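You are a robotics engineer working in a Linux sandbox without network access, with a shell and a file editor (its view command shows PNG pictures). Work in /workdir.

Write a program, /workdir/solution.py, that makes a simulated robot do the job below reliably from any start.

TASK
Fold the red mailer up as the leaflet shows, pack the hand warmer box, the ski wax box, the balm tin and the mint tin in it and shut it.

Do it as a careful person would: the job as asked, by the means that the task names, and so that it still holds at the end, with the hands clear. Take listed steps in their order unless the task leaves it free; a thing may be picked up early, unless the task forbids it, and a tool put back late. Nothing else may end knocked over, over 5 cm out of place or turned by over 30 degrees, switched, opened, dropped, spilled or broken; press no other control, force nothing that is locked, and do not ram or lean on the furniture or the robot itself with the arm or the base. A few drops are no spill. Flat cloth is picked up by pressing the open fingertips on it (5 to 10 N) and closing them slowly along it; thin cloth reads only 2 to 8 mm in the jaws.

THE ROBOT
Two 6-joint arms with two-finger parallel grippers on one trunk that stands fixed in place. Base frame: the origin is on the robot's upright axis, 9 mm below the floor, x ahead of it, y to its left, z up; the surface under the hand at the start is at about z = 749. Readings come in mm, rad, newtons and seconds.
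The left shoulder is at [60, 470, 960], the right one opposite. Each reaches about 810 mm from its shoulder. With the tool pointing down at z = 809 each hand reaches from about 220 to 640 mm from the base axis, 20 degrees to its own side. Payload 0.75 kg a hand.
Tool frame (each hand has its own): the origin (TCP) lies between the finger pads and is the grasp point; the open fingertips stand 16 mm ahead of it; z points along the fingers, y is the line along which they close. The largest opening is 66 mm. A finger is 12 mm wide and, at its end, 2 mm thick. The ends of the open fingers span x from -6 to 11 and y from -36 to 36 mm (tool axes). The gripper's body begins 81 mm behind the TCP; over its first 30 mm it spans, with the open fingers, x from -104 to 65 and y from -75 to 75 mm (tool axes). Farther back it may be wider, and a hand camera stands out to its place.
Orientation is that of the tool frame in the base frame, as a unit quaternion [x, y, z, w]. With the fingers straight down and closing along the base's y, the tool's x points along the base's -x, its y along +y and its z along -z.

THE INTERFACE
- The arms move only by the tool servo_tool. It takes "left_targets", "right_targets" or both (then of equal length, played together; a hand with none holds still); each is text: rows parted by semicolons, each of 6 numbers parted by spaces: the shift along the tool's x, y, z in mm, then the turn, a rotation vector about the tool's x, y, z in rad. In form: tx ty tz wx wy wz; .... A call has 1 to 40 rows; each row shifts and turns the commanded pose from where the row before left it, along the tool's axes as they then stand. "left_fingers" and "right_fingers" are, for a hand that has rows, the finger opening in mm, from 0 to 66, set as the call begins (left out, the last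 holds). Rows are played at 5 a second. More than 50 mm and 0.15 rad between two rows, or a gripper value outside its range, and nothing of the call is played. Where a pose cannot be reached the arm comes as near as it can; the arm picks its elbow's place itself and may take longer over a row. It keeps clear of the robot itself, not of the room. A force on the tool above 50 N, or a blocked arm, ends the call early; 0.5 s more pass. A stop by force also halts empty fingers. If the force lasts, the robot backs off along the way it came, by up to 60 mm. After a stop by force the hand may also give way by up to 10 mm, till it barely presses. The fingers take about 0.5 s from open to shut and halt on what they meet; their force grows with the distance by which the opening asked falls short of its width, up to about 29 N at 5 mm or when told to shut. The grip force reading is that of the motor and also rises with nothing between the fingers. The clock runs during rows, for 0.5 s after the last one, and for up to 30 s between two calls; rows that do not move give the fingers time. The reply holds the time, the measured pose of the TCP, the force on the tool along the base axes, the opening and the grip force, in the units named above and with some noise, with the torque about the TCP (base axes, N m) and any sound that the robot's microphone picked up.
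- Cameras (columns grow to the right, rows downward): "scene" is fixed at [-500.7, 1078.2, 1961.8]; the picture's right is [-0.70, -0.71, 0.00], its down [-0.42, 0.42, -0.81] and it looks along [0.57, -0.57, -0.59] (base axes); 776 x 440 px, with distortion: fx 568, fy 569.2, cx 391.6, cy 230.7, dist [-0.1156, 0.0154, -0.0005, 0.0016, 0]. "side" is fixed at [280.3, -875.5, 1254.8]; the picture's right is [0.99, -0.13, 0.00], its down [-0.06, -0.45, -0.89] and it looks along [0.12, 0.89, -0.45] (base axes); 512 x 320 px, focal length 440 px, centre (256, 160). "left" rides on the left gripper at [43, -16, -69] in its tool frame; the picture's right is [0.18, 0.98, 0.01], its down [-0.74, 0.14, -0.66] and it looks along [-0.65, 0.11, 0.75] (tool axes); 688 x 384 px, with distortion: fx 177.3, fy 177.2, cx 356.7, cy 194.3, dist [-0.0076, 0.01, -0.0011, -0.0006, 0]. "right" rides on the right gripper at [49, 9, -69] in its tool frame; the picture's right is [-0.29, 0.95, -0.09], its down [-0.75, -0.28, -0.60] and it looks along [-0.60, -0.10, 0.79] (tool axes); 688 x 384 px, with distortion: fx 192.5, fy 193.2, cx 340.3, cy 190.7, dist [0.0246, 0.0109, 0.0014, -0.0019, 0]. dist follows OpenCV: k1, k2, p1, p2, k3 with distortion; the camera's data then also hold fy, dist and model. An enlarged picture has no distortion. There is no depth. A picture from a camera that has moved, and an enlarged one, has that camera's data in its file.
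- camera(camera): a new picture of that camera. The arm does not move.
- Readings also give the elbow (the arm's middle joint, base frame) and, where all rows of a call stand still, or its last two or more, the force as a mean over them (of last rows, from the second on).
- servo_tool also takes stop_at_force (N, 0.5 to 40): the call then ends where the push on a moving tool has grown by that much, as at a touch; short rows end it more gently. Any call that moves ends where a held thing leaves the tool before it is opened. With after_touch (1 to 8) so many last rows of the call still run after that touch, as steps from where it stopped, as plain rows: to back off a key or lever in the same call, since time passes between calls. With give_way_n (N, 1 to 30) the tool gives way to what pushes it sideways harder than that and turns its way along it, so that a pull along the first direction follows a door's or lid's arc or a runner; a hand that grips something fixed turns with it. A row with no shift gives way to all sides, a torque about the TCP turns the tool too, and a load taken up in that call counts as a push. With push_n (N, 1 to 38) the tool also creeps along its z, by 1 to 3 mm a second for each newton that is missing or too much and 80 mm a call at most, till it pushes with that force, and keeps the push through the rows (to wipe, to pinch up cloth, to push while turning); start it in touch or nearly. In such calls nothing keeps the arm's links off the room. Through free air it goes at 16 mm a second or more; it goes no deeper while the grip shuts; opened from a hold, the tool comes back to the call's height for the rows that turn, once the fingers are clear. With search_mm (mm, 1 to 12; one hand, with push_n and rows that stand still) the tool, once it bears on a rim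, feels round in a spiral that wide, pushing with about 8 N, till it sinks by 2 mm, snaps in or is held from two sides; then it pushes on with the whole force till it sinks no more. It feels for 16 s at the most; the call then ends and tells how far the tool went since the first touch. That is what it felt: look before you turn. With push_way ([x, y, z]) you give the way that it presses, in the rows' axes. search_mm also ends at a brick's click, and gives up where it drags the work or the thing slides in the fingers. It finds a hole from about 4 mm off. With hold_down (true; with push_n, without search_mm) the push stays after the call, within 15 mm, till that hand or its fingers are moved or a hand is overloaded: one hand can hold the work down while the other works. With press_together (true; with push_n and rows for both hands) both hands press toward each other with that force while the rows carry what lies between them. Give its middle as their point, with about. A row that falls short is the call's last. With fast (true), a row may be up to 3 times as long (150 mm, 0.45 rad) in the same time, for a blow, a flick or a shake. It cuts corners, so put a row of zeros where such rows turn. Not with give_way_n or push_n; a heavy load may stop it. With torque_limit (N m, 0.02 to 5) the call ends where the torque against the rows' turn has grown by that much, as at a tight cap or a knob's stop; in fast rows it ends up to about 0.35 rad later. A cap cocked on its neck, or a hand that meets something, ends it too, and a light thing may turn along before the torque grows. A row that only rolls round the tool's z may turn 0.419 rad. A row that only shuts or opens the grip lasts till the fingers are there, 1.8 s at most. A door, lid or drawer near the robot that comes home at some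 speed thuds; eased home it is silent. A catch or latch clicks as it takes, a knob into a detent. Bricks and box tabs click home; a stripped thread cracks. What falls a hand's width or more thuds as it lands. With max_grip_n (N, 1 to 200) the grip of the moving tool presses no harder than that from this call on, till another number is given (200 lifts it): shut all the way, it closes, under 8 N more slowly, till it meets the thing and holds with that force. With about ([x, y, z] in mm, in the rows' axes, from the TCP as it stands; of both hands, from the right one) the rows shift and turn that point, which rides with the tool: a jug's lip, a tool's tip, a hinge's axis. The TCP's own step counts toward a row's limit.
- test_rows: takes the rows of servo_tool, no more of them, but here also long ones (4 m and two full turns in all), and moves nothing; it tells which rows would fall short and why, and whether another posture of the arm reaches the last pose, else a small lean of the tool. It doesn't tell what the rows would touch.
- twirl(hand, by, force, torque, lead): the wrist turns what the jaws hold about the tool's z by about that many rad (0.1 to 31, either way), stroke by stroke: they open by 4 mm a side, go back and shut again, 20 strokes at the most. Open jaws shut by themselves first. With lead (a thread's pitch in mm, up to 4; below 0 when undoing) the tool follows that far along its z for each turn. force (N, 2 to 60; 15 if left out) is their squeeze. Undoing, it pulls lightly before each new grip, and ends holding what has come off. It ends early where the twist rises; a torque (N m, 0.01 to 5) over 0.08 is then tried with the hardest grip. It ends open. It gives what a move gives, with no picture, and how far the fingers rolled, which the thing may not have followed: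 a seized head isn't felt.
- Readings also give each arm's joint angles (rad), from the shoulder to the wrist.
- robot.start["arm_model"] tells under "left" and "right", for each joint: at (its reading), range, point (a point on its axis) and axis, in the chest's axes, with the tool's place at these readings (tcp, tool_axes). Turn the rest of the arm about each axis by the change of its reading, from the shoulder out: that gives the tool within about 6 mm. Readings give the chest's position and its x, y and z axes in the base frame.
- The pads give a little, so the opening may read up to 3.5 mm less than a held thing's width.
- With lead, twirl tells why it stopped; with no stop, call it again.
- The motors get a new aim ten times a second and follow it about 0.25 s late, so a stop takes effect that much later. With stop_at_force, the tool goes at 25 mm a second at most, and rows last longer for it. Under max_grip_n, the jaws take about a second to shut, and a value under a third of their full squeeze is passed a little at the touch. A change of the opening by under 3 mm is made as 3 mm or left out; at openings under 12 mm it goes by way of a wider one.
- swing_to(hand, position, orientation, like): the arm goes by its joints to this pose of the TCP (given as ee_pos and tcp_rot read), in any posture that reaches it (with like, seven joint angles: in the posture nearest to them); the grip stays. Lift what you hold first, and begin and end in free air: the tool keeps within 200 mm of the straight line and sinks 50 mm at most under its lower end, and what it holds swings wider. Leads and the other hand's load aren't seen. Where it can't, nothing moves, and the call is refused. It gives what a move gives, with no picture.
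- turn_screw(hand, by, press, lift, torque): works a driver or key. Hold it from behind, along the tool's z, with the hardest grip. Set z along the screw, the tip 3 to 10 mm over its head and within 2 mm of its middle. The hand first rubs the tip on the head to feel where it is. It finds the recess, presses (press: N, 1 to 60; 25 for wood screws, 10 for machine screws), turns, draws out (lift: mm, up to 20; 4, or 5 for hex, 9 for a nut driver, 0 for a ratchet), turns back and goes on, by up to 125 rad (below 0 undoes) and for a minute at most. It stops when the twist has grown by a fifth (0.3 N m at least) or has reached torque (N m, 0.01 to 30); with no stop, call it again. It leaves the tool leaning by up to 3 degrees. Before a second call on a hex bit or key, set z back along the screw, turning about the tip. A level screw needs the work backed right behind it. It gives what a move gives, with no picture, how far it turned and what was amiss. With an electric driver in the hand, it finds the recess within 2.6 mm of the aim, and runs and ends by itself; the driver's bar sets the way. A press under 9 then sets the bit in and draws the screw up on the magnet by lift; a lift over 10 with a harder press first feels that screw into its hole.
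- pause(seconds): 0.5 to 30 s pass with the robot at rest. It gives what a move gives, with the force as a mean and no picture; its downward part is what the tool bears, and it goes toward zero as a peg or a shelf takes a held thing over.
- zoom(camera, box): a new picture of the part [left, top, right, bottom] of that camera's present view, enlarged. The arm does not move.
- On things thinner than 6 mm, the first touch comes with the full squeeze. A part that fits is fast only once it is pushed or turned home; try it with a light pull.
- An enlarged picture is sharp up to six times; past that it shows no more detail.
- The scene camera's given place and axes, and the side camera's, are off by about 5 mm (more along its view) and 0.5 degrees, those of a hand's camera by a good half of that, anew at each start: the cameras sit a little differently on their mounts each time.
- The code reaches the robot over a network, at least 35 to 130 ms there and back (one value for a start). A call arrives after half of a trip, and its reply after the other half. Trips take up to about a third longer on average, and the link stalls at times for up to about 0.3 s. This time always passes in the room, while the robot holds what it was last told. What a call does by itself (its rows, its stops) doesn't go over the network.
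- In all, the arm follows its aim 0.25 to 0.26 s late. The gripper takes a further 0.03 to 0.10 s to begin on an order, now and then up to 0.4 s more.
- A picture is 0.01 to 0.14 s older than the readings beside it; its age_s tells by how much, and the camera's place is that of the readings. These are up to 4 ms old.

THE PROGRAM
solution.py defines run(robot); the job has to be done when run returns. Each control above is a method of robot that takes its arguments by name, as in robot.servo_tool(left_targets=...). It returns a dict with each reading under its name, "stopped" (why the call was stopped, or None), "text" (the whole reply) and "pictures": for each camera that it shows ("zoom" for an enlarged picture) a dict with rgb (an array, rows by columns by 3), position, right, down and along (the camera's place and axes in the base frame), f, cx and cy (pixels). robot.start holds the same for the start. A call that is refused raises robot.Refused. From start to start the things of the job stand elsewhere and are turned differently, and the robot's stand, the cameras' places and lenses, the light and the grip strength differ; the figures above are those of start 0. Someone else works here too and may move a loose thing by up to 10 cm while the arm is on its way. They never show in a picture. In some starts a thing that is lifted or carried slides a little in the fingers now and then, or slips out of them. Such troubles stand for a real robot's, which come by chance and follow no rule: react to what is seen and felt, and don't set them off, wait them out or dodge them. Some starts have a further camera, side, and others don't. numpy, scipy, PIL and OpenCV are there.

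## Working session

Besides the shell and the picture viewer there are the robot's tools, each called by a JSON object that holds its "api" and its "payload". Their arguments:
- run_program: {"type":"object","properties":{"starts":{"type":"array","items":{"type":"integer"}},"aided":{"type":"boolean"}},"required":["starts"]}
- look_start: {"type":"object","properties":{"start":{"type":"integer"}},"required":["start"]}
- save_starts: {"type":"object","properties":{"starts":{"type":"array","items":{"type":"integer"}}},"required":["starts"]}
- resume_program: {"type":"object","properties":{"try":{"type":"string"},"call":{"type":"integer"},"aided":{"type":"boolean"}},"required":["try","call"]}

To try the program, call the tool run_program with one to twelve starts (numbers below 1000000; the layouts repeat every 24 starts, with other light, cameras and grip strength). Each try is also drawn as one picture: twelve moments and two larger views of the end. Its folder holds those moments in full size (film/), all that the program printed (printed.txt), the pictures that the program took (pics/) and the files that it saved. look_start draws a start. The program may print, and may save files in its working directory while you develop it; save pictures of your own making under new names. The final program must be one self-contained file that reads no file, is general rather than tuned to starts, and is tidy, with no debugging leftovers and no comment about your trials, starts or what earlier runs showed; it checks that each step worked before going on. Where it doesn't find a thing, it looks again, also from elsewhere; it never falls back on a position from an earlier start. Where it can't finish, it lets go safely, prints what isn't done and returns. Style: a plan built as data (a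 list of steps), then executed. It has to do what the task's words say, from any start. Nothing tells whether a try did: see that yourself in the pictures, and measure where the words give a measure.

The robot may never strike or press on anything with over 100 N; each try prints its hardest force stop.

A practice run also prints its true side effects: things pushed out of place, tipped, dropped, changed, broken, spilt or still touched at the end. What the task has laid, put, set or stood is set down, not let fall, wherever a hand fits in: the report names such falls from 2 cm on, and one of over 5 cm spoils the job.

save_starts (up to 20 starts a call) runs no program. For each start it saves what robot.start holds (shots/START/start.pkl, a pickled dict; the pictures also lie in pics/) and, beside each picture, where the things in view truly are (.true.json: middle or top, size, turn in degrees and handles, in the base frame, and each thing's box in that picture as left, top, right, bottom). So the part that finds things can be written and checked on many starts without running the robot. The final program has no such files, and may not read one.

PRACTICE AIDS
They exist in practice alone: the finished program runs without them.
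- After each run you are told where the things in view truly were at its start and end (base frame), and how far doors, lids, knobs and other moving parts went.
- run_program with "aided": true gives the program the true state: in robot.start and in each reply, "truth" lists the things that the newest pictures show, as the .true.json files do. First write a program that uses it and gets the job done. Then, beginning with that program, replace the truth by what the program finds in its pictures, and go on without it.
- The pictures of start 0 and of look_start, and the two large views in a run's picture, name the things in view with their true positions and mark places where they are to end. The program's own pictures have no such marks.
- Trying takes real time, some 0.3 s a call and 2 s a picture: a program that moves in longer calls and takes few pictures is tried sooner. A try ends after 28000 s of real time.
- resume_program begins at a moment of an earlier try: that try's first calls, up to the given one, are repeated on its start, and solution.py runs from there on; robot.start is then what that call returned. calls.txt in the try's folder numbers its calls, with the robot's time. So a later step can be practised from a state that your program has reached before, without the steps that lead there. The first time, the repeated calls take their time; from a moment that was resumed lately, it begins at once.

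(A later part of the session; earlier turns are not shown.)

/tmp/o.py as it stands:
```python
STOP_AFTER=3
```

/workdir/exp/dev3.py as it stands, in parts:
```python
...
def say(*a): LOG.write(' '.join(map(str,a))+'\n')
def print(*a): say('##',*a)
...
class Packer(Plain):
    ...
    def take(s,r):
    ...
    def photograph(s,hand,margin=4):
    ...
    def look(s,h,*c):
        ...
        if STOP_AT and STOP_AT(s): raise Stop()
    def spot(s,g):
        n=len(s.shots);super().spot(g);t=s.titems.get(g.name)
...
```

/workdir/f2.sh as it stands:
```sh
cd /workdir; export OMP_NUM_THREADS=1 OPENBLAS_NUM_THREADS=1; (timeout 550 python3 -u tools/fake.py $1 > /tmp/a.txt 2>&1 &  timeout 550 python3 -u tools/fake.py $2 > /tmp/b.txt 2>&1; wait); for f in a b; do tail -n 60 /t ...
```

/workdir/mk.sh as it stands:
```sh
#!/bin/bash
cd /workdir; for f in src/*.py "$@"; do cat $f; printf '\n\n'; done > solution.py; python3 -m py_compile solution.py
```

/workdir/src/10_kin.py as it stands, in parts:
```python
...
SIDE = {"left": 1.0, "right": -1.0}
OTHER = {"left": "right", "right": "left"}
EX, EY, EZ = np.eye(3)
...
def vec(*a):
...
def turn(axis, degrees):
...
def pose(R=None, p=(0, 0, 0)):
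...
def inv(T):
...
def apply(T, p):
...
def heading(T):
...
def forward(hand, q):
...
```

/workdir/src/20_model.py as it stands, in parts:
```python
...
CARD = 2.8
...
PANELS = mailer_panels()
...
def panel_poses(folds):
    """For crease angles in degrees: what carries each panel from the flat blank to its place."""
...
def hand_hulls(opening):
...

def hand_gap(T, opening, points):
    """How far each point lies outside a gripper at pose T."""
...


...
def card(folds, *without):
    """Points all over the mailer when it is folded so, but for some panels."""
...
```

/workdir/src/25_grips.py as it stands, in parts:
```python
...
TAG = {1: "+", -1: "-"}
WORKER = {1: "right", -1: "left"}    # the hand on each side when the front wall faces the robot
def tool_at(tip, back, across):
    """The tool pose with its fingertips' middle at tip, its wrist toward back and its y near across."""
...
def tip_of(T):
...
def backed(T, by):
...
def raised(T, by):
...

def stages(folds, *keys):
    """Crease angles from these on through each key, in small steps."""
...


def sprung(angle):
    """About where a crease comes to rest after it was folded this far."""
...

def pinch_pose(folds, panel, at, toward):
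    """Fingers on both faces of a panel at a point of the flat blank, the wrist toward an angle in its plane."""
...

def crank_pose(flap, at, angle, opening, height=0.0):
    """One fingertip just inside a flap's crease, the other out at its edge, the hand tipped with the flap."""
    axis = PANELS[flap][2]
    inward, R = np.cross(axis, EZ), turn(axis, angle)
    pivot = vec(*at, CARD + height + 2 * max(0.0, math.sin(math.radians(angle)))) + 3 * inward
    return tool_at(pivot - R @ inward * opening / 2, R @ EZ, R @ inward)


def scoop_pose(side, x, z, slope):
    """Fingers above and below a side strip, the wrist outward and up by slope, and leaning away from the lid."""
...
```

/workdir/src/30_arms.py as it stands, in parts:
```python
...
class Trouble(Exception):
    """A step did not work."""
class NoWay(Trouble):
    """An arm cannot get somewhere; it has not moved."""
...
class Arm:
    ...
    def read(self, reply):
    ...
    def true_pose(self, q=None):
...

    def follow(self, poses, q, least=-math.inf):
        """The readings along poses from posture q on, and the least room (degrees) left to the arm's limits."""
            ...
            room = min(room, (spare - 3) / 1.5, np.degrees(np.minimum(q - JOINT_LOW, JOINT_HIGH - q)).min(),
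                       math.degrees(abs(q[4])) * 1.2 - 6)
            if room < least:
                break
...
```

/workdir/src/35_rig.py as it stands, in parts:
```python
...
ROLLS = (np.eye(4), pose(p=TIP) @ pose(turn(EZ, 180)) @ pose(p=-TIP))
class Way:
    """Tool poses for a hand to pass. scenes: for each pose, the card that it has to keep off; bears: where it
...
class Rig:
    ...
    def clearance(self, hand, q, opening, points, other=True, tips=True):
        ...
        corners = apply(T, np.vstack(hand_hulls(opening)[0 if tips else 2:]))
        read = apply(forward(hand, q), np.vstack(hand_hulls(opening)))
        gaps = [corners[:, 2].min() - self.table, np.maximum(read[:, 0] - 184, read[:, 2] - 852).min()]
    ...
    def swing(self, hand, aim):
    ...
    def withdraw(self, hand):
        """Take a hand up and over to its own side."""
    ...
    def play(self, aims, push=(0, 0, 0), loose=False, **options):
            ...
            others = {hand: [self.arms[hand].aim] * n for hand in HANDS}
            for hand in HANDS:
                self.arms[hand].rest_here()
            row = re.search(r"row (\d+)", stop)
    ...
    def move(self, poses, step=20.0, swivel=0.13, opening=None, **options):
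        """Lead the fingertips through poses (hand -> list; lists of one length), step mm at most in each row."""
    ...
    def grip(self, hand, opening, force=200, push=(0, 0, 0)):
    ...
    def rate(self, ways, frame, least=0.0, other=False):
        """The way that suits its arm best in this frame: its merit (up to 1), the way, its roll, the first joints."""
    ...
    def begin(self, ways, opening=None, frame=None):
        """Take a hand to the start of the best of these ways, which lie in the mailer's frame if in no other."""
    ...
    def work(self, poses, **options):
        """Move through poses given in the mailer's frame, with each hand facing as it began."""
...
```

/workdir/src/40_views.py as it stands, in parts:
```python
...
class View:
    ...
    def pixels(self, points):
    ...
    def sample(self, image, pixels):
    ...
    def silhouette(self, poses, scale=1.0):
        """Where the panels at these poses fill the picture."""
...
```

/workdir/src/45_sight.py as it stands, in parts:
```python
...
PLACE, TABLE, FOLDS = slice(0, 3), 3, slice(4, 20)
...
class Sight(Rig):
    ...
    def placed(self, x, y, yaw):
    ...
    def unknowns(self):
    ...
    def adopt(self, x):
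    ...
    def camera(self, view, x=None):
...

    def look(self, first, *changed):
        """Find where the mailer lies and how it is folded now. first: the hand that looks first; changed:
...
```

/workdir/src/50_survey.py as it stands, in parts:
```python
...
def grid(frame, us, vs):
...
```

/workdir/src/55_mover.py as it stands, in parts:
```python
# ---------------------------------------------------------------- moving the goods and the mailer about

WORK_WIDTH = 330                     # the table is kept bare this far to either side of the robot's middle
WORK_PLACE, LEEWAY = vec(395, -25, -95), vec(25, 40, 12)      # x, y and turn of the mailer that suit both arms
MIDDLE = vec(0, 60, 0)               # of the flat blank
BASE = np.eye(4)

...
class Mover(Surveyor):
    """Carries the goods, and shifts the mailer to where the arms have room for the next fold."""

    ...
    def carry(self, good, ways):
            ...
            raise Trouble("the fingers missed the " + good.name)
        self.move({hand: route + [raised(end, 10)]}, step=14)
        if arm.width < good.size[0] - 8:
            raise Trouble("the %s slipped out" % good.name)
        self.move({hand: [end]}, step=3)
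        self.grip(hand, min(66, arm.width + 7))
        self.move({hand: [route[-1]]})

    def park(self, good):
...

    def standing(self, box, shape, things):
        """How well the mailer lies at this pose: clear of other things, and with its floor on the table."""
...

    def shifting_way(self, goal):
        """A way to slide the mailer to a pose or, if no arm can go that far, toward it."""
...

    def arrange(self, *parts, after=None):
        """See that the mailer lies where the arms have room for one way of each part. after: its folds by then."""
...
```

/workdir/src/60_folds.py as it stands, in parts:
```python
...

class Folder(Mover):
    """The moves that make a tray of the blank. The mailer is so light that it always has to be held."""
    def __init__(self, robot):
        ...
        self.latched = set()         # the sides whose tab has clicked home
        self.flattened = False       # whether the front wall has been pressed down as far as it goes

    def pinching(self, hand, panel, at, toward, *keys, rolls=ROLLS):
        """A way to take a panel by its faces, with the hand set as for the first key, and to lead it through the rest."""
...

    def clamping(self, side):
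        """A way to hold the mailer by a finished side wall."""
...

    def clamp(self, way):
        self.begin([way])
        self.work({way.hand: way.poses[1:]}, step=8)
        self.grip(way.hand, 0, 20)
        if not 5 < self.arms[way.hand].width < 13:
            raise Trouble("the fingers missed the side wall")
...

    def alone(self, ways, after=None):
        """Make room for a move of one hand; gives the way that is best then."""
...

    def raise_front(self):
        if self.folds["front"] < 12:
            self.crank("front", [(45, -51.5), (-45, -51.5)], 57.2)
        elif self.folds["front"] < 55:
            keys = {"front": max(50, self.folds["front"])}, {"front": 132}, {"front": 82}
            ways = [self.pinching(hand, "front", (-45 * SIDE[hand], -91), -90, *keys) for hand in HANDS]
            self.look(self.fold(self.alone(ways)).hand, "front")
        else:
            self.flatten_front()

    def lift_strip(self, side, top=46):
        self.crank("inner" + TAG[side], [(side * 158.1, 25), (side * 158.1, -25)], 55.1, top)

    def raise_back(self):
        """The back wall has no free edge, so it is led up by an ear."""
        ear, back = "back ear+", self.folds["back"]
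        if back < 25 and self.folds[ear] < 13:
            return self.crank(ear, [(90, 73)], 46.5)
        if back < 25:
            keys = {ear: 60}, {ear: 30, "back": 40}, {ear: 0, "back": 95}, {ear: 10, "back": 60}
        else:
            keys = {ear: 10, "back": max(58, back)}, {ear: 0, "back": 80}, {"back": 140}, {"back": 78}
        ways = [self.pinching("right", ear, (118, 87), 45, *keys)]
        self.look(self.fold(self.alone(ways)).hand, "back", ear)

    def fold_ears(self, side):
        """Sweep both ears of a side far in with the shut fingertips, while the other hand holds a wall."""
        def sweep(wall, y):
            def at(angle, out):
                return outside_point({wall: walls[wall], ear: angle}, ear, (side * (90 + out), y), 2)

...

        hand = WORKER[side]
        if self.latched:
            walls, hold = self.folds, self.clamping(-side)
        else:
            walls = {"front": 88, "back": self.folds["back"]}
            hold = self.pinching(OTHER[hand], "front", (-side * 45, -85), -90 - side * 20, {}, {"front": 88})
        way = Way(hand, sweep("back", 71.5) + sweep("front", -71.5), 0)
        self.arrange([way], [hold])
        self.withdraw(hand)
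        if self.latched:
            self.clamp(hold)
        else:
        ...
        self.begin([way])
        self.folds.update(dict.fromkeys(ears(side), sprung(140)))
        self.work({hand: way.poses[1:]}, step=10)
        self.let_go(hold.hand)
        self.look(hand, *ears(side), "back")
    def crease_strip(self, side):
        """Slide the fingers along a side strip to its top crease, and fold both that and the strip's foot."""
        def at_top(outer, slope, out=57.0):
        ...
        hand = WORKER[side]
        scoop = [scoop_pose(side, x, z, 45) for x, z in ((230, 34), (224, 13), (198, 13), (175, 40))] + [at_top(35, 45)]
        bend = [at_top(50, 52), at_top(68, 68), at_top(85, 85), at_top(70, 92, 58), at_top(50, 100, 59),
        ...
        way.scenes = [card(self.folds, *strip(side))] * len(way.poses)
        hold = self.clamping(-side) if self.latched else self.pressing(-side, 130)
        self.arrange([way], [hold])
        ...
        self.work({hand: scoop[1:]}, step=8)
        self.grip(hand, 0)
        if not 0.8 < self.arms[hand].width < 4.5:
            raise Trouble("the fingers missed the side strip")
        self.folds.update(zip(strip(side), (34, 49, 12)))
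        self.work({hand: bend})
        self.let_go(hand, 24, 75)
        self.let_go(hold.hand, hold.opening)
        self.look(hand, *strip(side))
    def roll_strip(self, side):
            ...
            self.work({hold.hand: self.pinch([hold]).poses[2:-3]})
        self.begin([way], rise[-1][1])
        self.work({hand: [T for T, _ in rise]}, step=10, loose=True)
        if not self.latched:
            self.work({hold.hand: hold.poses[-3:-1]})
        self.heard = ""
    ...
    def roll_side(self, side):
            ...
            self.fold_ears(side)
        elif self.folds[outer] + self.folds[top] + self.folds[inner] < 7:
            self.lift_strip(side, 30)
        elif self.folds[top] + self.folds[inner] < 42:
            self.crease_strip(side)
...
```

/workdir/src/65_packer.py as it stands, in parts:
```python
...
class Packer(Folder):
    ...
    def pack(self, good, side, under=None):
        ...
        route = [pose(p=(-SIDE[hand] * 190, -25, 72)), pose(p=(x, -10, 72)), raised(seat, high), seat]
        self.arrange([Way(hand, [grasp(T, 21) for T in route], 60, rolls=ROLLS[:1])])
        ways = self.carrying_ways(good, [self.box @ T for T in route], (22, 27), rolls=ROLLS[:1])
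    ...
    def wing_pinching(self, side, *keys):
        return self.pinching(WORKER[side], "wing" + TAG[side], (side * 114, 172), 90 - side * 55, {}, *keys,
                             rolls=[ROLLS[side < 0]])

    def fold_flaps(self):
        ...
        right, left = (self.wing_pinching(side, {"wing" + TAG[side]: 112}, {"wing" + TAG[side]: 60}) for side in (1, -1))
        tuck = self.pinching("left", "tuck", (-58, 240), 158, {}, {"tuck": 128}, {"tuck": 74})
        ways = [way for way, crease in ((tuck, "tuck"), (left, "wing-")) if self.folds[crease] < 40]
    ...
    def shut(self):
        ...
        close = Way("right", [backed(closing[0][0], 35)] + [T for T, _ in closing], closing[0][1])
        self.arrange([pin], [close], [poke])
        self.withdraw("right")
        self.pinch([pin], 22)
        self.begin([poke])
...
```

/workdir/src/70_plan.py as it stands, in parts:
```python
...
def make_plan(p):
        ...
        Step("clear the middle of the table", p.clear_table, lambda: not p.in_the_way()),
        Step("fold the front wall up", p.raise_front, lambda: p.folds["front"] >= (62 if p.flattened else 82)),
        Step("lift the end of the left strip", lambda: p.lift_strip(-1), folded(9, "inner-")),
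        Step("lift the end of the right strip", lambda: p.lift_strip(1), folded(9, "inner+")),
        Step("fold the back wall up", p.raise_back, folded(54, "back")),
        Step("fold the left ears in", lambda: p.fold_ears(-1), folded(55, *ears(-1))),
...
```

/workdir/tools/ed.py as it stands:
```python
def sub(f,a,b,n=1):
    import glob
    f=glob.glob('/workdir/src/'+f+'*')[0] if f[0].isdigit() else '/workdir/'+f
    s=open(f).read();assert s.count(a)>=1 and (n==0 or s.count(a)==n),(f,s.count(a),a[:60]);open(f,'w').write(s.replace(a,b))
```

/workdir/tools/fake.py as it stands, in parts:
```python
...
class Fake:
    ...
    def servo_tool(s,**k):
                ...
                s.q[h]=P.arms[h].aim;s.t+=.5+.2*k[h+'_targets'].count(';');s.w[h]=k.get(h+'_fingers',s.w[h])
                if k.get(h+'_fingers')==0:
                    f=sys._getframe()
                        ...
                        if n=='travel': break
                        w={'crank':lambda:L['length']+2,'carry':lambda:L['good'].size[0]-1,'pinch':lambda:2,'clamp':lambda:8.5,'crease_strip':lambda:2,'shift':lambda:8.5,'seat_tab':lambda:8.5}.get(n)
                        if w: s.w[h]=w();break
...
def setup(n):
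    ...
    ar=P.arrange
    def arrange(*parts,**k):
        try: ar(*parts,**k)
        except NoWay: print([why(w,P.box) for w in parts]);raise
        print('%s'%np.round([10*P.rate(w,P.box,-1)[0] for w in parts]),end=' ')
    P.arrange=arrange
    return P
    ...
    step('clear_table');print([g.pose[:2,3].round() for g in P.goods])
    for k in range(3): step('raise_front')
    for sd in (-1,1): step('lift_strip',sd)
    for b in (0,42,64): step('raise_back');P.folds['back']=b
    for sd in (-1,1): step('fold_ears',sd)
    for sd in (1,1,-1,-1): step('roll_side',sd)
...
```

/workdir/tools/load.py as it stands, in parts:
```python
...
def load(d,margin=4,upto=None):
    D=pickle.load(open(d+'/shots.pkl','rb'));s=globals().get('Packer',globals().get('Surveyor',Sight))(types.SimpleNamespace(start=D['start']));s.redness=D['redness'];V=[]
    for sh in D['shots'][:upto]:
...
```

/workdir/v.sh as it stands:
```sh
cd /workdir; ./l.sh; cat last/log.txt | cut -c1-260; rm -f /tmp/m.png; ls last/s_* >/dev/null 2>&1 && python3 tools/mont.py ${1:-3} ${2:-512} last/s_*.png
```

View /workdir/runs/057_start8/film.png

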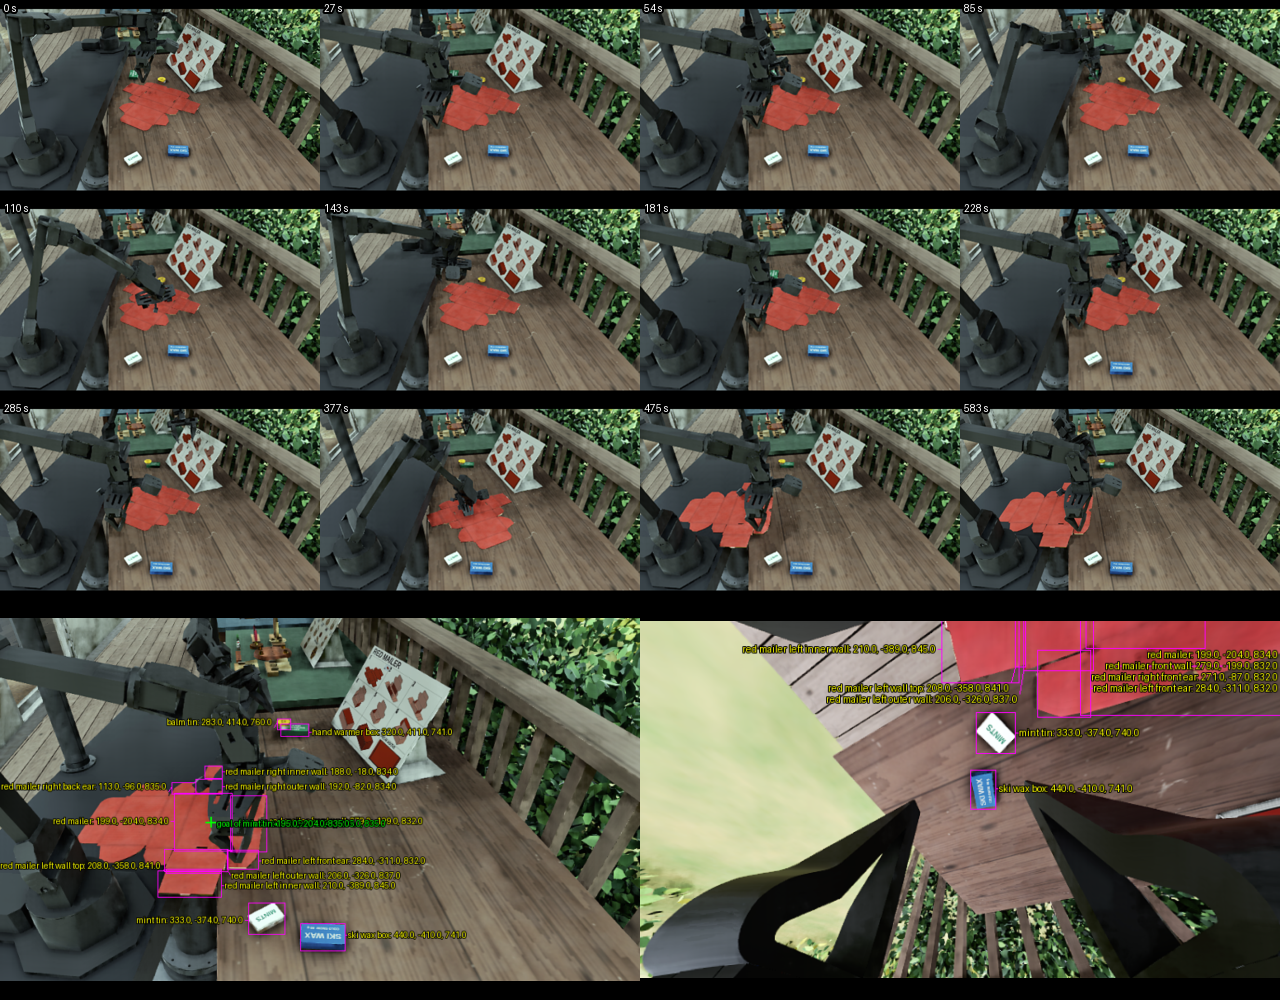

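```bash
cd /workdir
cat > tools/sh.py <<'E'
import sys,pickle,cv2,numpy as np
# sh.py COLS WIDTH run:view ...
ims=[];C={}
for a in sys.argv[3:]:
    r,v=a.split(':');import glob
    if r not in C: C[r]=pickle.load(open(sorted(glob.glob('/workdir/runs/*'+r))[-1]+'/shots.pkl','rb'))
    for k in v.split(','):
        im=cv2.imdecode(C[r]['shots'][int(k)]['png'],1)[...,::-1];W=int(sys.argv[2]);im=cv2.resize(im,(W,W*384//688),interpolation=cv2.INTER_AREA);cv2.putText(im,r+':'+k,(4,14),0,.45,(0,255,255));ims.append(im)
c=int(sys.argv[1]);ims+=[ims[0]*0]*(-len(ims)%c)
cv2.imwrite('/tmp/m.png',np.vstack([np.hstack(ims[i:i+c]) for i in range(0,len(ims),c)]))
E
python3 tools/sh.py 2 688 057_start8:54,56 057_start14:69,71
```

```text
(no output)
```

View /tmp/m.png

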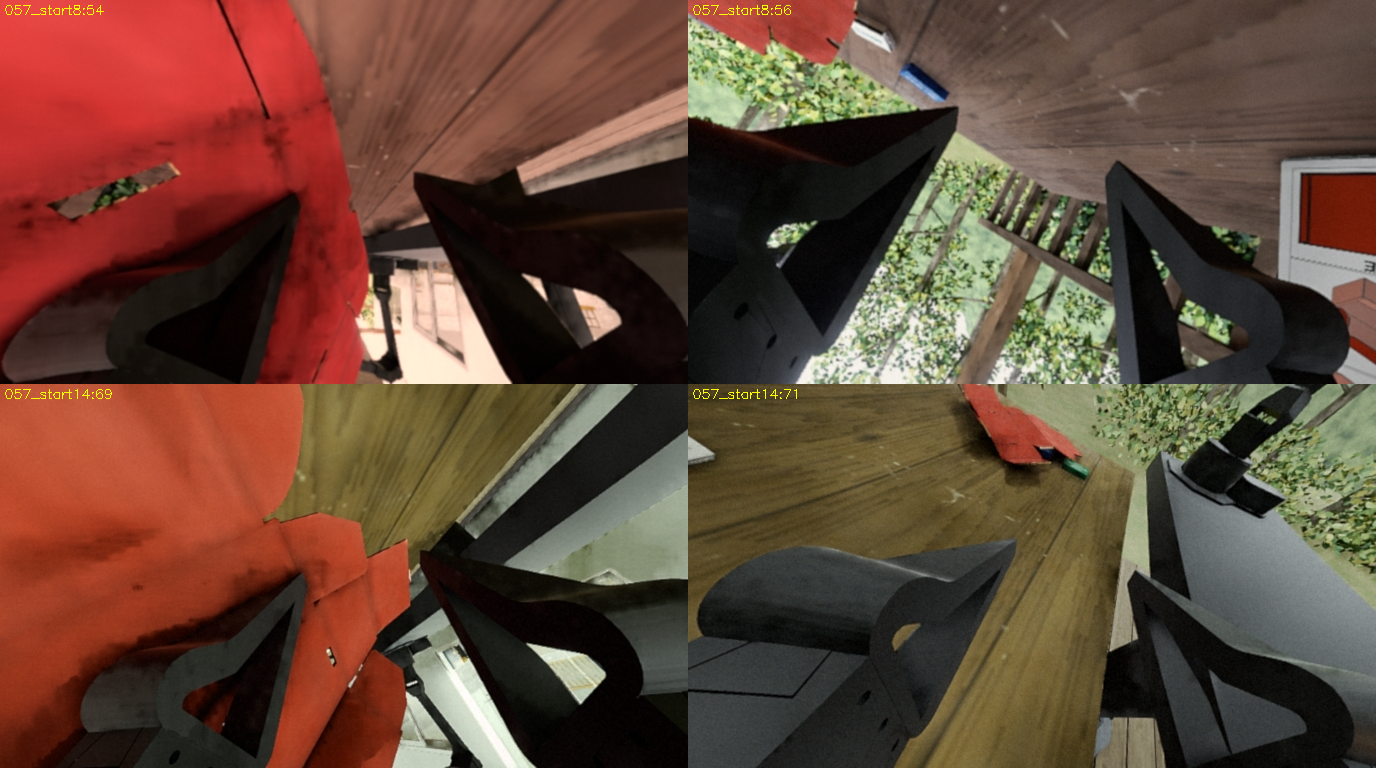

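```bash
cd /workdir
cat > /tmp/t.py <<'E'
exec(open('/workdir/tools/load.py').read())
P,V=load('/workdir/runs/057_start14',upto=22)
D=pickle.load(open('/workdir/runs/057_start14/shots.pkl','rb'));P.adopt(D['shots'][24]['x'])
g=grid(P.box@pose(p=(0,0,2.8)),np.arange(-140,140,.25),np.arange(-120,30,.25))
im=[]
for v in V:
    px=v.pixels(apply(inv(P.camera(v)),g));im.append(np.where(v.sample(v.clear,px)[...,None]>0,v.sample(v.rgb,px),np.nan))
im=np.nan_to_num(np.nanmedian(im,0)).astype(np.uint8).transpose(1,0,2)[::-1,:,::-1].copy()
for x in range(-140,140,10):
    for y in range(-120,30,10): cv2.circle(im,((x+140)*4,599-(y+120)*4),2 if x%50==0 and y%50==0 else 1,(255,255,255),-1)
cv2.imwrite('/tmp/m.png',im)
E
python3 /tmp/t.py 2>&1 | tail -3
```

```text
(no output)
```

View /tmp/m.png

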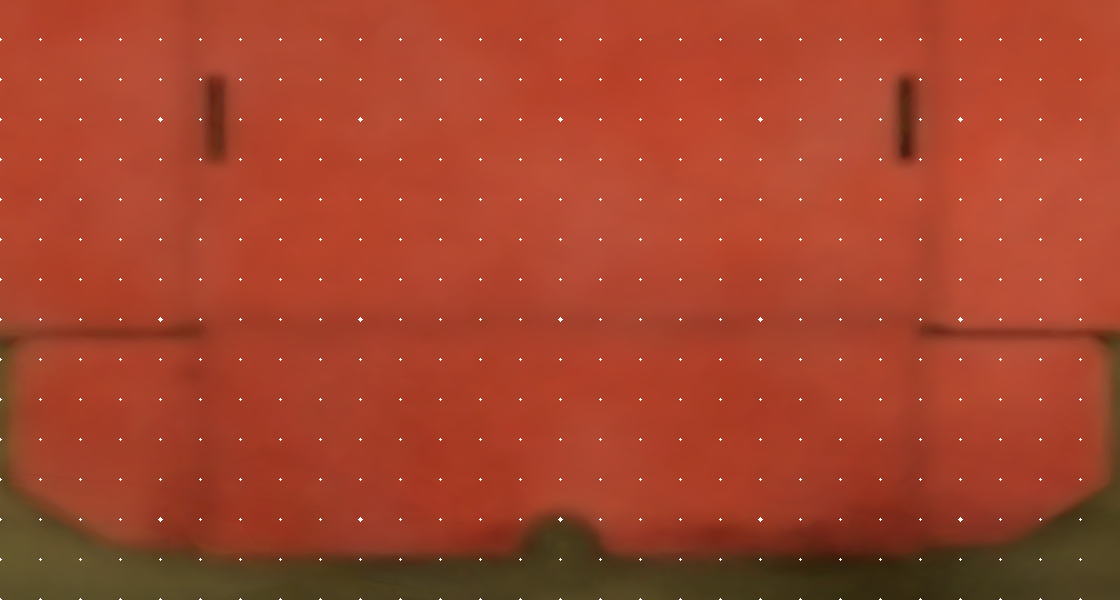

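```bash
cd /workdir && cp -r src src_v2 && python3 - <<'E'
exec(open('/workdir/tools/ed.py').read())
def cut(f,a,b,new=''):
    import glob
    f=glob.glob('/workdir/src/'+f+'*')[0];s=open(f).read();i=s.index(a);j=s.index(b,i) if b else len(s);open(f,'w').write(s[:i]+new+s[j:])
open('/workdir/tools/ed.py','a').write('''def cut(f,a,b,new=''):
    import glob
    f=glob.glob('/workdir/src/'+f+'*')[0];s=open(f).read();i=s.index(a);j=s.index(b,i) if b else len(s);open(f,'w').write(s[:i]+new+s[j:])
''')
cut('25','def stages','def sprung','''def stages(folds, key):
    """Crease angles from these on to those of a key, in small steps."""
    n = max(1, math.ceil(max(abs(angle - folds[crease]) for crease, angle in key.items()) / 9))
    return [{**folds, **{c: folds[c] + (angle - folds[c]) * (i + 1) / n for c, angle in key.items()}} for i in range(n)]


''')
cut('25','def crank_pose','def scoop_pose','''def crank_pose(flap, at, angle, opening, height=0.0):
    """One fingertip on the card at a point behind a flap's crease, the other toward its edge and raised by an angle."""
    axis = PANELS[flap][2]
    inward, R = np.cross(axis, EZ), turn(axis, angle)
    pivot = vec(*at, CARD + height + 2 * max(0.0, math.sin(math.radians(angle))))
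    return tool_at(pivot - R @ inward * opening / 2, R @ EZ, R @ inward)


''')
sub('30','''                       math.degrees(abs(q[4])) * 1.2 - 6)
''','''                       math.degrees(abs(q[4])) * 1.2 - 6, 2 * self.off_platform(q))
''')
sub('30','''    def follow(self''','''    def off_platform(self, q):
        corners = apply(forward(self.hand, q), HAND_CORNERS)
        return np.maximum(corners[:, 0] - 180, corners[:, 2] - 850).min()

    def follow(self''')
sub('20','''def hand_gap(''','''HAND_CORNERS = np.vstack(hand_hulls(66))


def hand_gap(''')
cut('35','        read = apply(forward','        near =','''        gaps = [corners[:, 2].min() - self.table, self.arms[hand].off_platform(q) + 8]
''')
# mover
cut('55','    def standing',None)
sub('55','''WORK_PLACE, LEEWAY = vec(395, -25, -95), vec(25, 40, 12)      # x, y and turn of the mailer that suit both arms
MIDDLE = vec(0, 60, 0)               # of the flat blank
''','')
sub('55','moving the goods and the mailer about','moving the goods')
sub('55','"""Carries the goods, and shifts the mailer to where the arms have room for the next fold."""','"""Carries the goods."""')
s=open('src/55_mover.py').read().rstrip()+'\n';open('src/55_mover.py','w').write(s)
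old=open('src_v2/55_mover.py').read()
standing=old[old.index('    def standing'):old.index('    def shifting_way')];arrange=old[old.index('    def arrange'):]
open('src/57_handler.py','w').write('''# ---------------------------------------------------------------- taking hold of the mailer and shifting it

WORK_PLACE, LEEWAY = vec(395, -25, -95), vec(25, 40, 12)      # x, y and turn of the mailer that suit both arms
MIDDLE = vec(0, 60, 0)               # of the flat blank

# Flaps with a free edge: a point on the crease, the length from there to the edge, and where to pinch the flap.
Flap = collections.namedtuple("Flap", "root length grips toward")
FLAPS = {"front": Flap((0, -51.5), 48.6, [(30, -91), (-30, -91)], -90),
         "back ear+": Flap((90, 73), 46.5, [(121, 73)], 0), "back ear-": Flap((-90, 73), 46.5, [(-121, 73)], 180),
         "tuck": Flap((0, 208.5), 51.2, [(0, 243)], 90)}


class Pinch(Way):
    """A way to take a panel by its faces, with the hand set as for the first key, and to lead it through the rest:
    one leg for each key, and a last one that carries the mailer through the poses of a route."""

    def __init__(self, hand, folds, panel, at, toward, *keys, route=(), rolls=ROLLS):
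        self.folds, self.legs, self.route = {**folds, **keys[0]}, [], route
        held = pinch_pose(self.folds, panel, at, toward)
        first = pose(p=tip_of(pinch_pose(folds, panel, at, toward)) - tip_of(held)) @ held
        poses, scenes = [backed(first, 40), first, held], [card(folds, panel)] * 2 + [card(self.folds, panel)]
        for key in keys[1:]:
            between = stages(self.folds, key)
            self.folds = between[-1]
            self.legs.append([pinch_pose(f, panel, at, toward) for f in between])
            poses, scenes = poses + self.legs[-1], scenes + [card(f, panel) for f in between]
        if route:
            self.legs.append([T @ poses[-1] for T in route])
            poses, scenes = poses + self.legs[-1], scenes + [apply(T, scenes[-1]) for T in route]
        super().__init__(hand, poses + [backed(poses[-1], 40)], 6, scenes + scenes[-1:], rolls=rolls)


class Handler(Mover):
    """Takes hold of the card, and shifts the mailer to where the arms have room for the next fold."""

    def pinch(self, way, opening=26):
        self.begin([way], opening)
        self.glance(way.hand)
        self.work({way.hand: way.poses[1:2]}, step=8)
        self.work({way.hand: [way.poses[2]] * 3}, opening=0, max_grip_n=200)
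        if not 0.8 < self.arms[way.hand].width < 4.5:
            raise Trouble("the fingers missed the card")

    def lead_on(self, way):
        self.folds.update(way.folds)
        for leg in way.legs:
            self.work({way.hand: leg}, step=12)

    def let_go(self, hand, opening=26, by=40):
        arm = self.arms[hand]
        self.grip(hand, opening)
        self.move({hand: [backed(arm.true_pose(arm.aim), by)]}, step=12)

    def fold(self, way):
        self.pinch(way)
        self.lead_on(way)
        self.let_go(way.hand)

    def cranking(self, flap, top=42):
        """Ways to lift a flat flap. A fingertip that bears on a crease sticks in it, so it is set well behind."""
        root, length = FLAPS[flap][:2]
        at = root + np.cross(PANELS[flap][2], EZ)[:2] * (61 - length)
        around = card(self.folds, *[c for c, T in panel_poses(self.folds).items() if T[2, 2] > 0.98], flap)
        poses = [crank_pose(flap, at, angle, 66, height) for angle, height in ((0, 25), (0, 0), (top, 0))]
        return [Way(hand, poses, 66, [around] * 3, bears=(*at, 0), note=(flap, at, top)) for hand in HANDS]

    def crank(self, way):
        """Lift a flat flap off the table: one fingertip pins the card down, the other draws the flap's edge up."""
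        hand, (flap, at, top), push = way.hand, way.note, (0, 0, -18)
        arm, least, dip = self.arms[hand], FLAPS[flap].length + 4, self.random.uniform(-2.1, -1.5)
        self.withdraw(OTHER[hand])
        self.begin([way])
        self.glance(hand)
        down = crank_pose(flap, at, dip, arm.width)
        self.work({hand: [raised(down, 8)]})
        self.work({hand: [down]}, step=3)
        self.work({hand: [down]}, push=push)
        self.work({hand: [down] * 5}, push=push, opening=least, max_grip_n=6)
        width = arm.width
        if width > least + 1.5:
            self.folds[flap] = sprung(1.25 * top)
            self.work({hand: [crank_pose(flap, at, s * top, width - 4 * s * s) for s in np.linspace(0.1, 1, 8)]}, push=push)
            self.work({hand: [crank_pose(flap, at, top, 66)] * 3}, opening=66)
            self.work({hand: [crank_pose(flap, at, top, 66, 10), crank_pose(flap, at, 20, 66, 45)]})
        else:
            self.work({hand: [raised(down, 45)]})
        self.look(hand, flap)

'''+standing+'''    def holds(self):
        """How the mailer can be held as it is folded now: arguments for a Pinch."""
        front = self.folds["front"]
        if front > 55:
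            return [("front", at, toward, {}) for at in FLAPS["front"].grips for toward in (-90, -65, -115)]
        holds = [(name, at, flap.toward, {name: max(50, self.folds[name])})
                 for name, flap in FLAPS.items() if self.folds[name] > 12 for at in flap.grips]
        return holds + [(*hold, {"front": 90}) for hold in holds if hold[0] == "front"]

    def shifting(self, goal):
        """A way to slide the mailer to a pose or, if no arm can go that far, toward it; or None."""
        routes = [[inv(self.box) @ T for T in route] for route in itertools.islice(self.routes(goal), 10)]
        for share, route in itertools.product((1, 0.6, 0.3), routes):
            route = route[:math.ceil(share * len(route))]
            ways = [Pinch(hand, self.folds, *hold, route=[raised(T, 3) for T in route] + route[-1:])
                    for hold in self.holds() for hand in HANDS]
            way = self.rate(ways, self.box, 0.2 * share)[1]
            if way:
                return way
        return None

    def shift(self, goal):
        """Slide the mailer to a pose by a flap; where none is to be had, lift one."""
        for _ in range(8):
            way = self.shifting(goal)
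            if way:
                end = self.box @ way.route[-1]
                self.withdraw(OTHER[way.hand])
                self.fold(way)
                self.box = end
                self.look(way.hand, *FLAPS)
                if np.allclose(end, goal):
                    return
                continue
            for flap in FLAPS:
                way = way or self.folds[flap] <= 12 > self.folds["back"] and self.rate(self.cranking(flap), self.box, 0.15)[1]
            if not way:
                break
            self.crank(way)
        raise NoWay("there is no way to shift the mailer")

'''+arrange+'''
    def alone(self, ways):
        """Make room for a move of one hand; gives the way that is best then."""
        self.arrange(ways)
        way = self.rate(ways, self.box, -0.2)[1]
        self.withdraw(OTHER[way.hand])
        return way
''')
sub('60','class Folder(Mover)','class Folder(Handler)')
sub('60','''        self.flattened = False       # whether the front wall has been pressed down as far as it goes
''','''        self.flattened = 0           # how often the front wall has been folded as far as it goes
''')
cut('60','    def pinching','    def clamping')
cut('60','    def alone','    def fold_ears','''    def raise_front(self):
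        """Fold the front wall far over the floor, so that it springs back no farther than upright."""
        if self.folds["front"] <= 12:
            self.arrange(self.cranking("front"), until=lambda: self.folds["front"] > 12)
        if self.folds["front"] <= 12:
            return self.crank(self.alone(self.cranking("front")))
        keys = {"front": max(50, self.folds["front"])}, {"front": 138}, {"front": 144}, {"front": 88}
        way = self.alone([Pinch(hand, self.folds, "front", (-30 * SIDE[hand], -88), -90 - skew * SIDE[hand], *keys)
                          for hand in HANDS for skew in (0, 30)])
        self.pinch(way)
        self.folds["front"] = sprung(144)
        for leg, force in zip(way.legs, (0, 22, 0)):
            self.work({way.hand: leg + leg[-1:] * 3}, push=(0, 0, -force))
        self.let_go(way.hand)
        self.flattened += 1
        self.look(way.hand, "front", "front ear+", "front ear-")

    def raise_back(self):
        """The back wall has no free edge, so it is led up by an ear."""
        ear, back = "back ear+", self.folds["back"]
        if back < 25 and self.folds[ear] <= 12:
            return self.crank(self.alone(self.cranking(ear)))
        if back < 25:
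            keys = {ear: 60}, {ear: 30, "back": 40}, {ear: 0, "back": 95}, {ear: 10, "back": 60}
        else:
            keys = {ear: 10, "back": max(58, back)}, {ear: 0, "back": 80}, {"back": 140}, {"back": 78}
        self.fold(self.alone([Pinch("right", self.folds, ear, (118, 87), 45, *keys)]))
        self.look("right", "back", ear)

''')
E
```

```text
(no output)
```

```bash
cd /workdir && python3 - <<'E'
exec(open('/workdir/tools/ed.py').read())
cut('57','    def arrange',None,'''    def arrange(self, choices):
        """See that the mailer lies where the arms have room for a move. choices gives, for each part of the move,
        the ways to do it; the best way for each part is returned."""
        def merit(at, least):
            box = self.placed(*at)
            worst = min(0.8, self.standing(box, shape, things))
            for ways in parts:
                if worst > least:
                    worst = min(worst, self.rate(ways, box, least)[0])
            return worst

        for enough in (0.45, 0.25, 0.1, 0):
            parts, shape, things, place = choices(), card(self.folds)[::2], cKDTree(self.things), self.unknowns()[PLACE]
            now = merit(place, -2)
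            best = now - 0.2
            for k in range(400 * (now < enough)):
                at = (self.random.normal(WORK_PLACE, LEEWAY * (0.3 + k / 80)) if k < 240 and k % 4 < 3
                      else self.random.normal(place, LEEWAY / 3))
                detour = 0.04 * np.linalg.norm((at - WORK_PLACE) / LEEWAY)
                found = merit(at, best + detour) - detour
                if found > best + 1e-6:
                    best, place = found, at
            if now > 0 and best < now + 0.05:
                return [self.rate(ways, self.box)[1] for ways in parts]
            if merit(place, 0) <= 0:
                break
            self.shift(self.placed(*place))
        raise NoWay("the mailer has no place where the arms have room")
''')
sub('57','''    def pinch(self, way, opening=26):
        self.begin([way], opening)
        self.glance(way.hand)
''','''    def pinch(self, way, opening=26, first=True):
        """Take hold of the card. first: the other hand does not hold it."""
        if first:
            self.withdraw(OTHER[way.hand])
        self.begin([way], opening)
        if first:
            self.glance(way.hand)
''')
sub('57','''    def fold(self, way):
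        self.pinch(way)''','''    def fold(self, way, first=True):
        self.pinch(way, first=first)''')
sub('57','''                self.withdraw(OTHER[way.hand])
                self.fold(way)''','''                self.fold(way)''')
cut('57','            for flap in FLAPS:\n                way = way or','        raise NoWay("there is no way to shift','''            flat = [flap for flap in FLAPS if max(self.folds[flap], self.folds["back"]) <= LIFTED]
            way = next(filter(None, (self.rate(self.cranking(flap), self.box, 0.15)[1] for flap in flat)), None)
            if not way:
                break
            self.crank(way)
''')
sub('57','if self.folds[name] > 12 for','if self.folds[name] > LIFTED for')
sub('57','''# of the flat blank
''','''# of the flat blank
LIFTED = 12                          # degrees from which a finger gets under a flap
''')
cut('60','        if self.folds["front"] <= 12:\n            self.arrange','        self.pinch(way)\n        self.folds["front"]','''        def choices():
            keys = {"front": max(50, self.folds["front"])}, {"front": 138}, {"front": 144}, {"front": 88}
            return [[Pinch(hand, self.folds, "front", (-30 * SIDE[hand], -88), -90 - skew * SIDE[hand], *keys)
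                     for hand in HANDS for skew in (0, 30)]]

        if self.folds["front"] <= LIFTED:
            way = self.rate(self.cranking("front"), self.box, 0.15)[1] or self.arrange(lambda: [self.cranking("front")])[0]
            return self.crank(way) if self.folds["front"] <= LIFTED else None
        way, = self.arrange(choices)
''')
cut('60','        if back < 25 and self.folds[ear] <= 12','        if back < 25:\n','''        if back < 25 and self.folds[ear] <= LIFTED:
            return self.crank(*self.arrange(lambda: [self.cranking(ear)]))
''')
sub('60','self.fold(self.alone([Pinch("right", self.folds, ear, (118, 87), 45, *keys)]))','self.fold(*self.arrange(lambda: [[Pinch("right", self.folds, ear, (118, 87), 45, *keys)]]))')
sub('60','''    def fold_ears(self''','''    def steadying(self, side, route=()):
        """Ways for the hand on one side to hold the front wall upright."""
        return [Pinch(WORKER[side], self.folds, "front", (side * x, -85), -90 + side * skew, {}, {"front": 88}, route=route)
                for x, skew in ((50, 25),)]

    def fold_ears(self''')
cut('60','        hand = WORKER[side]\n        if self.latched:\n            walls','        self.folds.update(dict.fromkeys(ears','''        hand, walls = WORKER[side], {"front": 88, "back": self.folds["back"]}
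        way = Way(hand, sweep("back", 71.5) + sweep("front", -71.5), 0)
        _, hold = self.arrange(lambda: [[way], self.steadying(-side)])
        self.pinch(hold)
        self.lead_on(hold)
        self.begin([way])
''')
sub('60','holds a wall."""','holds the front wall."""')
sub('60','''        """Slide the fingers along a side strip to its top crease, and fold both that and the strip's foot."""''','''        """Slide the fingers along a side strip to its top crease, and fold both that and the strip's foot. The other
        hand tips the mailer, so that a finger gets under the strip."""''')
sub('60','((230, 34), (224, 13), (198, 13), (175, 40))','((232, 34), (226, 15), (198, 15), (175, 40))')
cut('60','        hold = self.clamping(-side) if self.latched else self.pressing','        self.grip(hand, 0)\n','''        tipped = pose(p=PANELS["back"][1]) @ pose(turn(EX, -11)) @ pose(p=-PANELS["back"][1])
        _, hold = self.arrange(lambda: [[way], self.steadying(-side, [tipped])])
        self.pinch(hold)
        self.lead_on(hold)
        self.begin([way], 22)
        self.work({hand: scoop[1:3]}, step=8)
        self.work({hold.hand: hold.legs[0][-1:]}, step=8)
        self.work({hand: scoop[3:]}, step=8)
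''')
sub('60','''        self.folds.update(zip(strip(side), (34, 49, 12)))''','''        self.folds.update(zip(strip(side), (34, 49, 3)))''')
sub('60','self.let_go(hold.hand, hold.opening)','self.let_go(hold.hand)')
cut('60','''        if self.latched:
            hold = self.clamping(-side)
        else:
            ear =''','        self.begin([way], rise','''        if self.latched:
            _, hold = self.arrange(lambda: [[way], [self.clamping(-side)]])
            self.clamp(hold)
        else:
            ear = "back ear" + TAG[-side]
            _, hold = self.arrange(lambda: [[way], [Pinch(OTHER[hand], self.folds, ear, (-side * 117, 87), 90 + side * 34,
                                                          {}, {ear: 80, "back": 72}, {"back": 90})]])
            self.pinch(hold)
            self.work({hold.hand: hold.legs[0]})
''')
sub('60','hold.poses[-3:-1]','hold.legs[1]')
sub('60','''    def clamp(self, way):
        self.begin([way])
''','''    def clamp(self, way):
        self.withdraw(OTHER[way.hand])
        self.begin([way])
        self.glance(way.hand)
''')
sub('60','''        elif self.folds[outer] + self.folds[top] + self.folds[inner] < 7:
            self.lift_strip(side, 30)
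''','')
sub('60','self.folds[top] + self.folds[inner] < 42','self.folds[top] + self.folds[inner] < 32')
sub('65','''        return self.pinching(WORKER[side], "wing" + TAG[side], (side * 114, 172), 90 - side * 55, {}, *keys,
                             rolls=[ROLLS[side < 0]])''','''        return Pinch(WORKER[side], self.folds, "wing" + TAG[side], (side * 114, 172), 90 - side * 55, {}, *keys,
                     rolls=[ROLLS[side < 0]])''')
cut('65','        tuck = self.pinching','        for hand in HANDS:\n            self.let_go','''        tuck = Pinch("left", self.folds, "tuck", (-58, 240), 158, {}, {"tuck": 128}, {"tuck": 74})
        self.arrange(lambda: [[right], [left], [tuck]])
        self.pinch(right)
        if self.folds["tuck"] < 40:
            self.fold(tuck, first=False)
        self.pinch(left, first=False)
        self.lead_on(left)
        self.lead_on(right)
''')
sub('65','''        self.arrange([pin], [close], [poke])
        self.withdraw("right")
        self.pinch([pin], 22)''','''        self.arrange(lambda: [[pin], [close], [poke]])
        self.pinch(pin, 22)''')
sub('65','self.arrange([Way(hand, [grasp(T, 21) for T in route], 60, rolls=ROLLS[:1])])','self.arrange(lambda: [[Way(hand, [grasp(T, 21) for T in route], 60, rolls=ROLLS[:1])]])')
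sub('57','''        super().__init__(hand, poses +''','''        self.folds = {crease: self.folds[crease] for key in keys for crease in key}
        super().__init__(hand, poses +''')
cut('70','        Step("fold the front wall up"','        Step("fold the back wall up"','''        Step("fold the front wall up", p.raise_front, lambda: p.folds["front"] >= 88 - 8 * p.flattened),
''')
sub('45','''    def look(self, first''','''    def glance(self, hand):
        """Check from where a hand is that the mailer still lies as it did."""
        self.take(self.robot.pause(seconds=0.5))
        view = self.photograph(hand)
        inside = cv2.erode(view.silhouette(self.seen_poses(view, self.unknowns())), np.ones((11, 11))) * view.clear > 0
        self.missing = (view.evidence[inside] < -0.5).sum() / (inside.sum() + 500)
        if self.missing > 0.3:
            raise Trouble("the mailer has been moved")

    def look(self, first''')
sub('55','''        self.move({hand: route + [raised(end, 10)]}, step=14)
''','''        try:
            self.move({hand: route + [raised(end, 10)]}, step=14)
        except Trouble:
            self.swing(hand, arm.q)
            self.move({hand: [route[0], start]}, step=10)
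            raise
''')
sub('exp/dev3.py','''    def spot(s,g):''','''    def glance(s,h):
        try: super().glance(h)
        finally: say('   glance v%d %.2f'%(len(s.shots)-1,s.missing))
    def spot(s,g):''')
sub('tools/fake.py',"'crank':lambda:L['length']+2,","")
sub('tools/fake.py',"                if k.get(h+'_fingers')==0:","                if k.get('max_grip_n')==6: s.w[h]=60\n                if k.get(h+'_fingers')==0:")
sub('tools/fake.py','''    def arrange(*parts,**k):
        try: ar(*parts,**k)
        except NoWay: print([why(w,P.box) for w in parts]);raise
        print('%s'%np.round([10*P.rate(w,P.box,-1)[0] for w in parts]),end=' ')
''','''    cr=P.crank;P.crank=lambda w:(print('   crank',w.note[0],w.hand),cr(w))
    fo=P.fold
    def fold(w,**k):
        if w.route: print(' leg',w.hand[0],list(w.folds),round(heading(P.box@w.route[-1])),end='')
        f=dict(P.folds);fo(w,**k)
        if w.route: P.folds.update({c:max(f[c],sprung(a)) for c,a in w.folds.items()})
    P.fold=fold
    def arrange(parts):
        try: r=ar(parts)
        except NoWay: print([why(w,P.box) for w in parts()]);raise
        m=[10*P.rate(w,P.box,-1)[0] for w in parts()];print('%s'%np.round(m),[why(w,P.box) for w in parts()] if min(m)<2 else '',end=' ');return r
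''')
sub('tools/fake.py','''    for k in range(3): step('raise_front')
    for sd in (-1,1): step('lift_strip',sd)
    for b in (0,42,64): step('raise_back');P.folds['back']=b
''','''    while not P.flattened: step('raise_front')
    if P.folds['back ear+']<12: step('raise_back')
    for b in (42,64): step('raise_back');P.folds['back']=b
''')
E
./mk.sh exp/dev3.py /tmp/o.py; ./f2.sh 17 3 | cut -c1-2500
```

```text
clear_table [] ok t=51 cpu=1;[array([ 360., -410.]), array([400., 410.]), array([300., 410.]), array([ 459., -424.])];   crank front right;raise_front [] ok t=69 cpu=0;   shift [ 416. -109.] -133;   crank back ear- right; leg r ['back ear-'] 118 leg r ['back ear-'] -38 leg r ['front'] -102   crank back ear+ right; leg r ['back ear+'] -133[8.]  raise_front [] ok t=189 cpu=8;   shift [372. -76.] -107; leg r [] -107[8.]  raise_back [] ok t=220 cpu=1;   shift [395. -26.] -95; leg r [] -95[6.]  raise_back [] ok t=257 cpu=7;[10.  9.]  fold_ears [-1] ok t=289 cpu=0;[10. 10.]  fold_ears [1] ok t=323 cpu=0;   shift [405. -23.] -78; leg r [] -78[ 6. 10.]  roll_side [1] ok t=367 cpu=3;[2. 9.] ['r0 room -41 gap -15@8, r1 room 20 gap -3@14', 'l0 room 28 gap 7@3, l1 room 28 gap 4@1'] roll_side [1] ok t=412 cpu=6;   shift [401. -20.] -99; leg r [] -99[ 5. 10.]  roll_side [-1] ok t=461 cpu=4;[ 2. 10.] ['l0 room 25 gap -3@14, l1 room -41 gap -15@8', 'r0 room 36 gap 42@1, r1 room 36 gap 71@0'] roll_side [-1] ok t=498 cpu=6;[6.]  pack ['hand warmer box', -1] ok t=525 cpu=0;[5.]  pack ['ski wax box', 1] ok t=554 cpu=0;[10.]  pack ['balm tin', -1, 'hand warmer box'] ok t=582 cpu=0;[10.]  pack ['mint tin', 1, 'ski wax box'] ok t=609 cpu=0;[9. 6. 8.]  fold_flaps [] ok t=672 cpu=0;   shift [433. -62.] -92; leg r [] -92[ 8. 10. 10.]  shut [] ok t=743 cpu=2;
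clear_table [] ok t=65 cpu=1;[array([ 400., -410.]), array([440., 410.]), array([540., 410.]), array([ 300., -410.])];   shift [376. -88.] -99;   crank back ear+ left; leg l ['back ear+'] 141 leg l ['back ear+'] 68['l0 room -88 gap 25@1, l1 room -89 gap 24@1, r0 room -20 gap 44@2, r1 room -17 gap 44@2'];raise_front FAIL there is no way to shift the mailer [('raise_front', 33), ('arrange', 46), ('arrange', 179), ('<lambda>', 36), ('shift', 151)];
```

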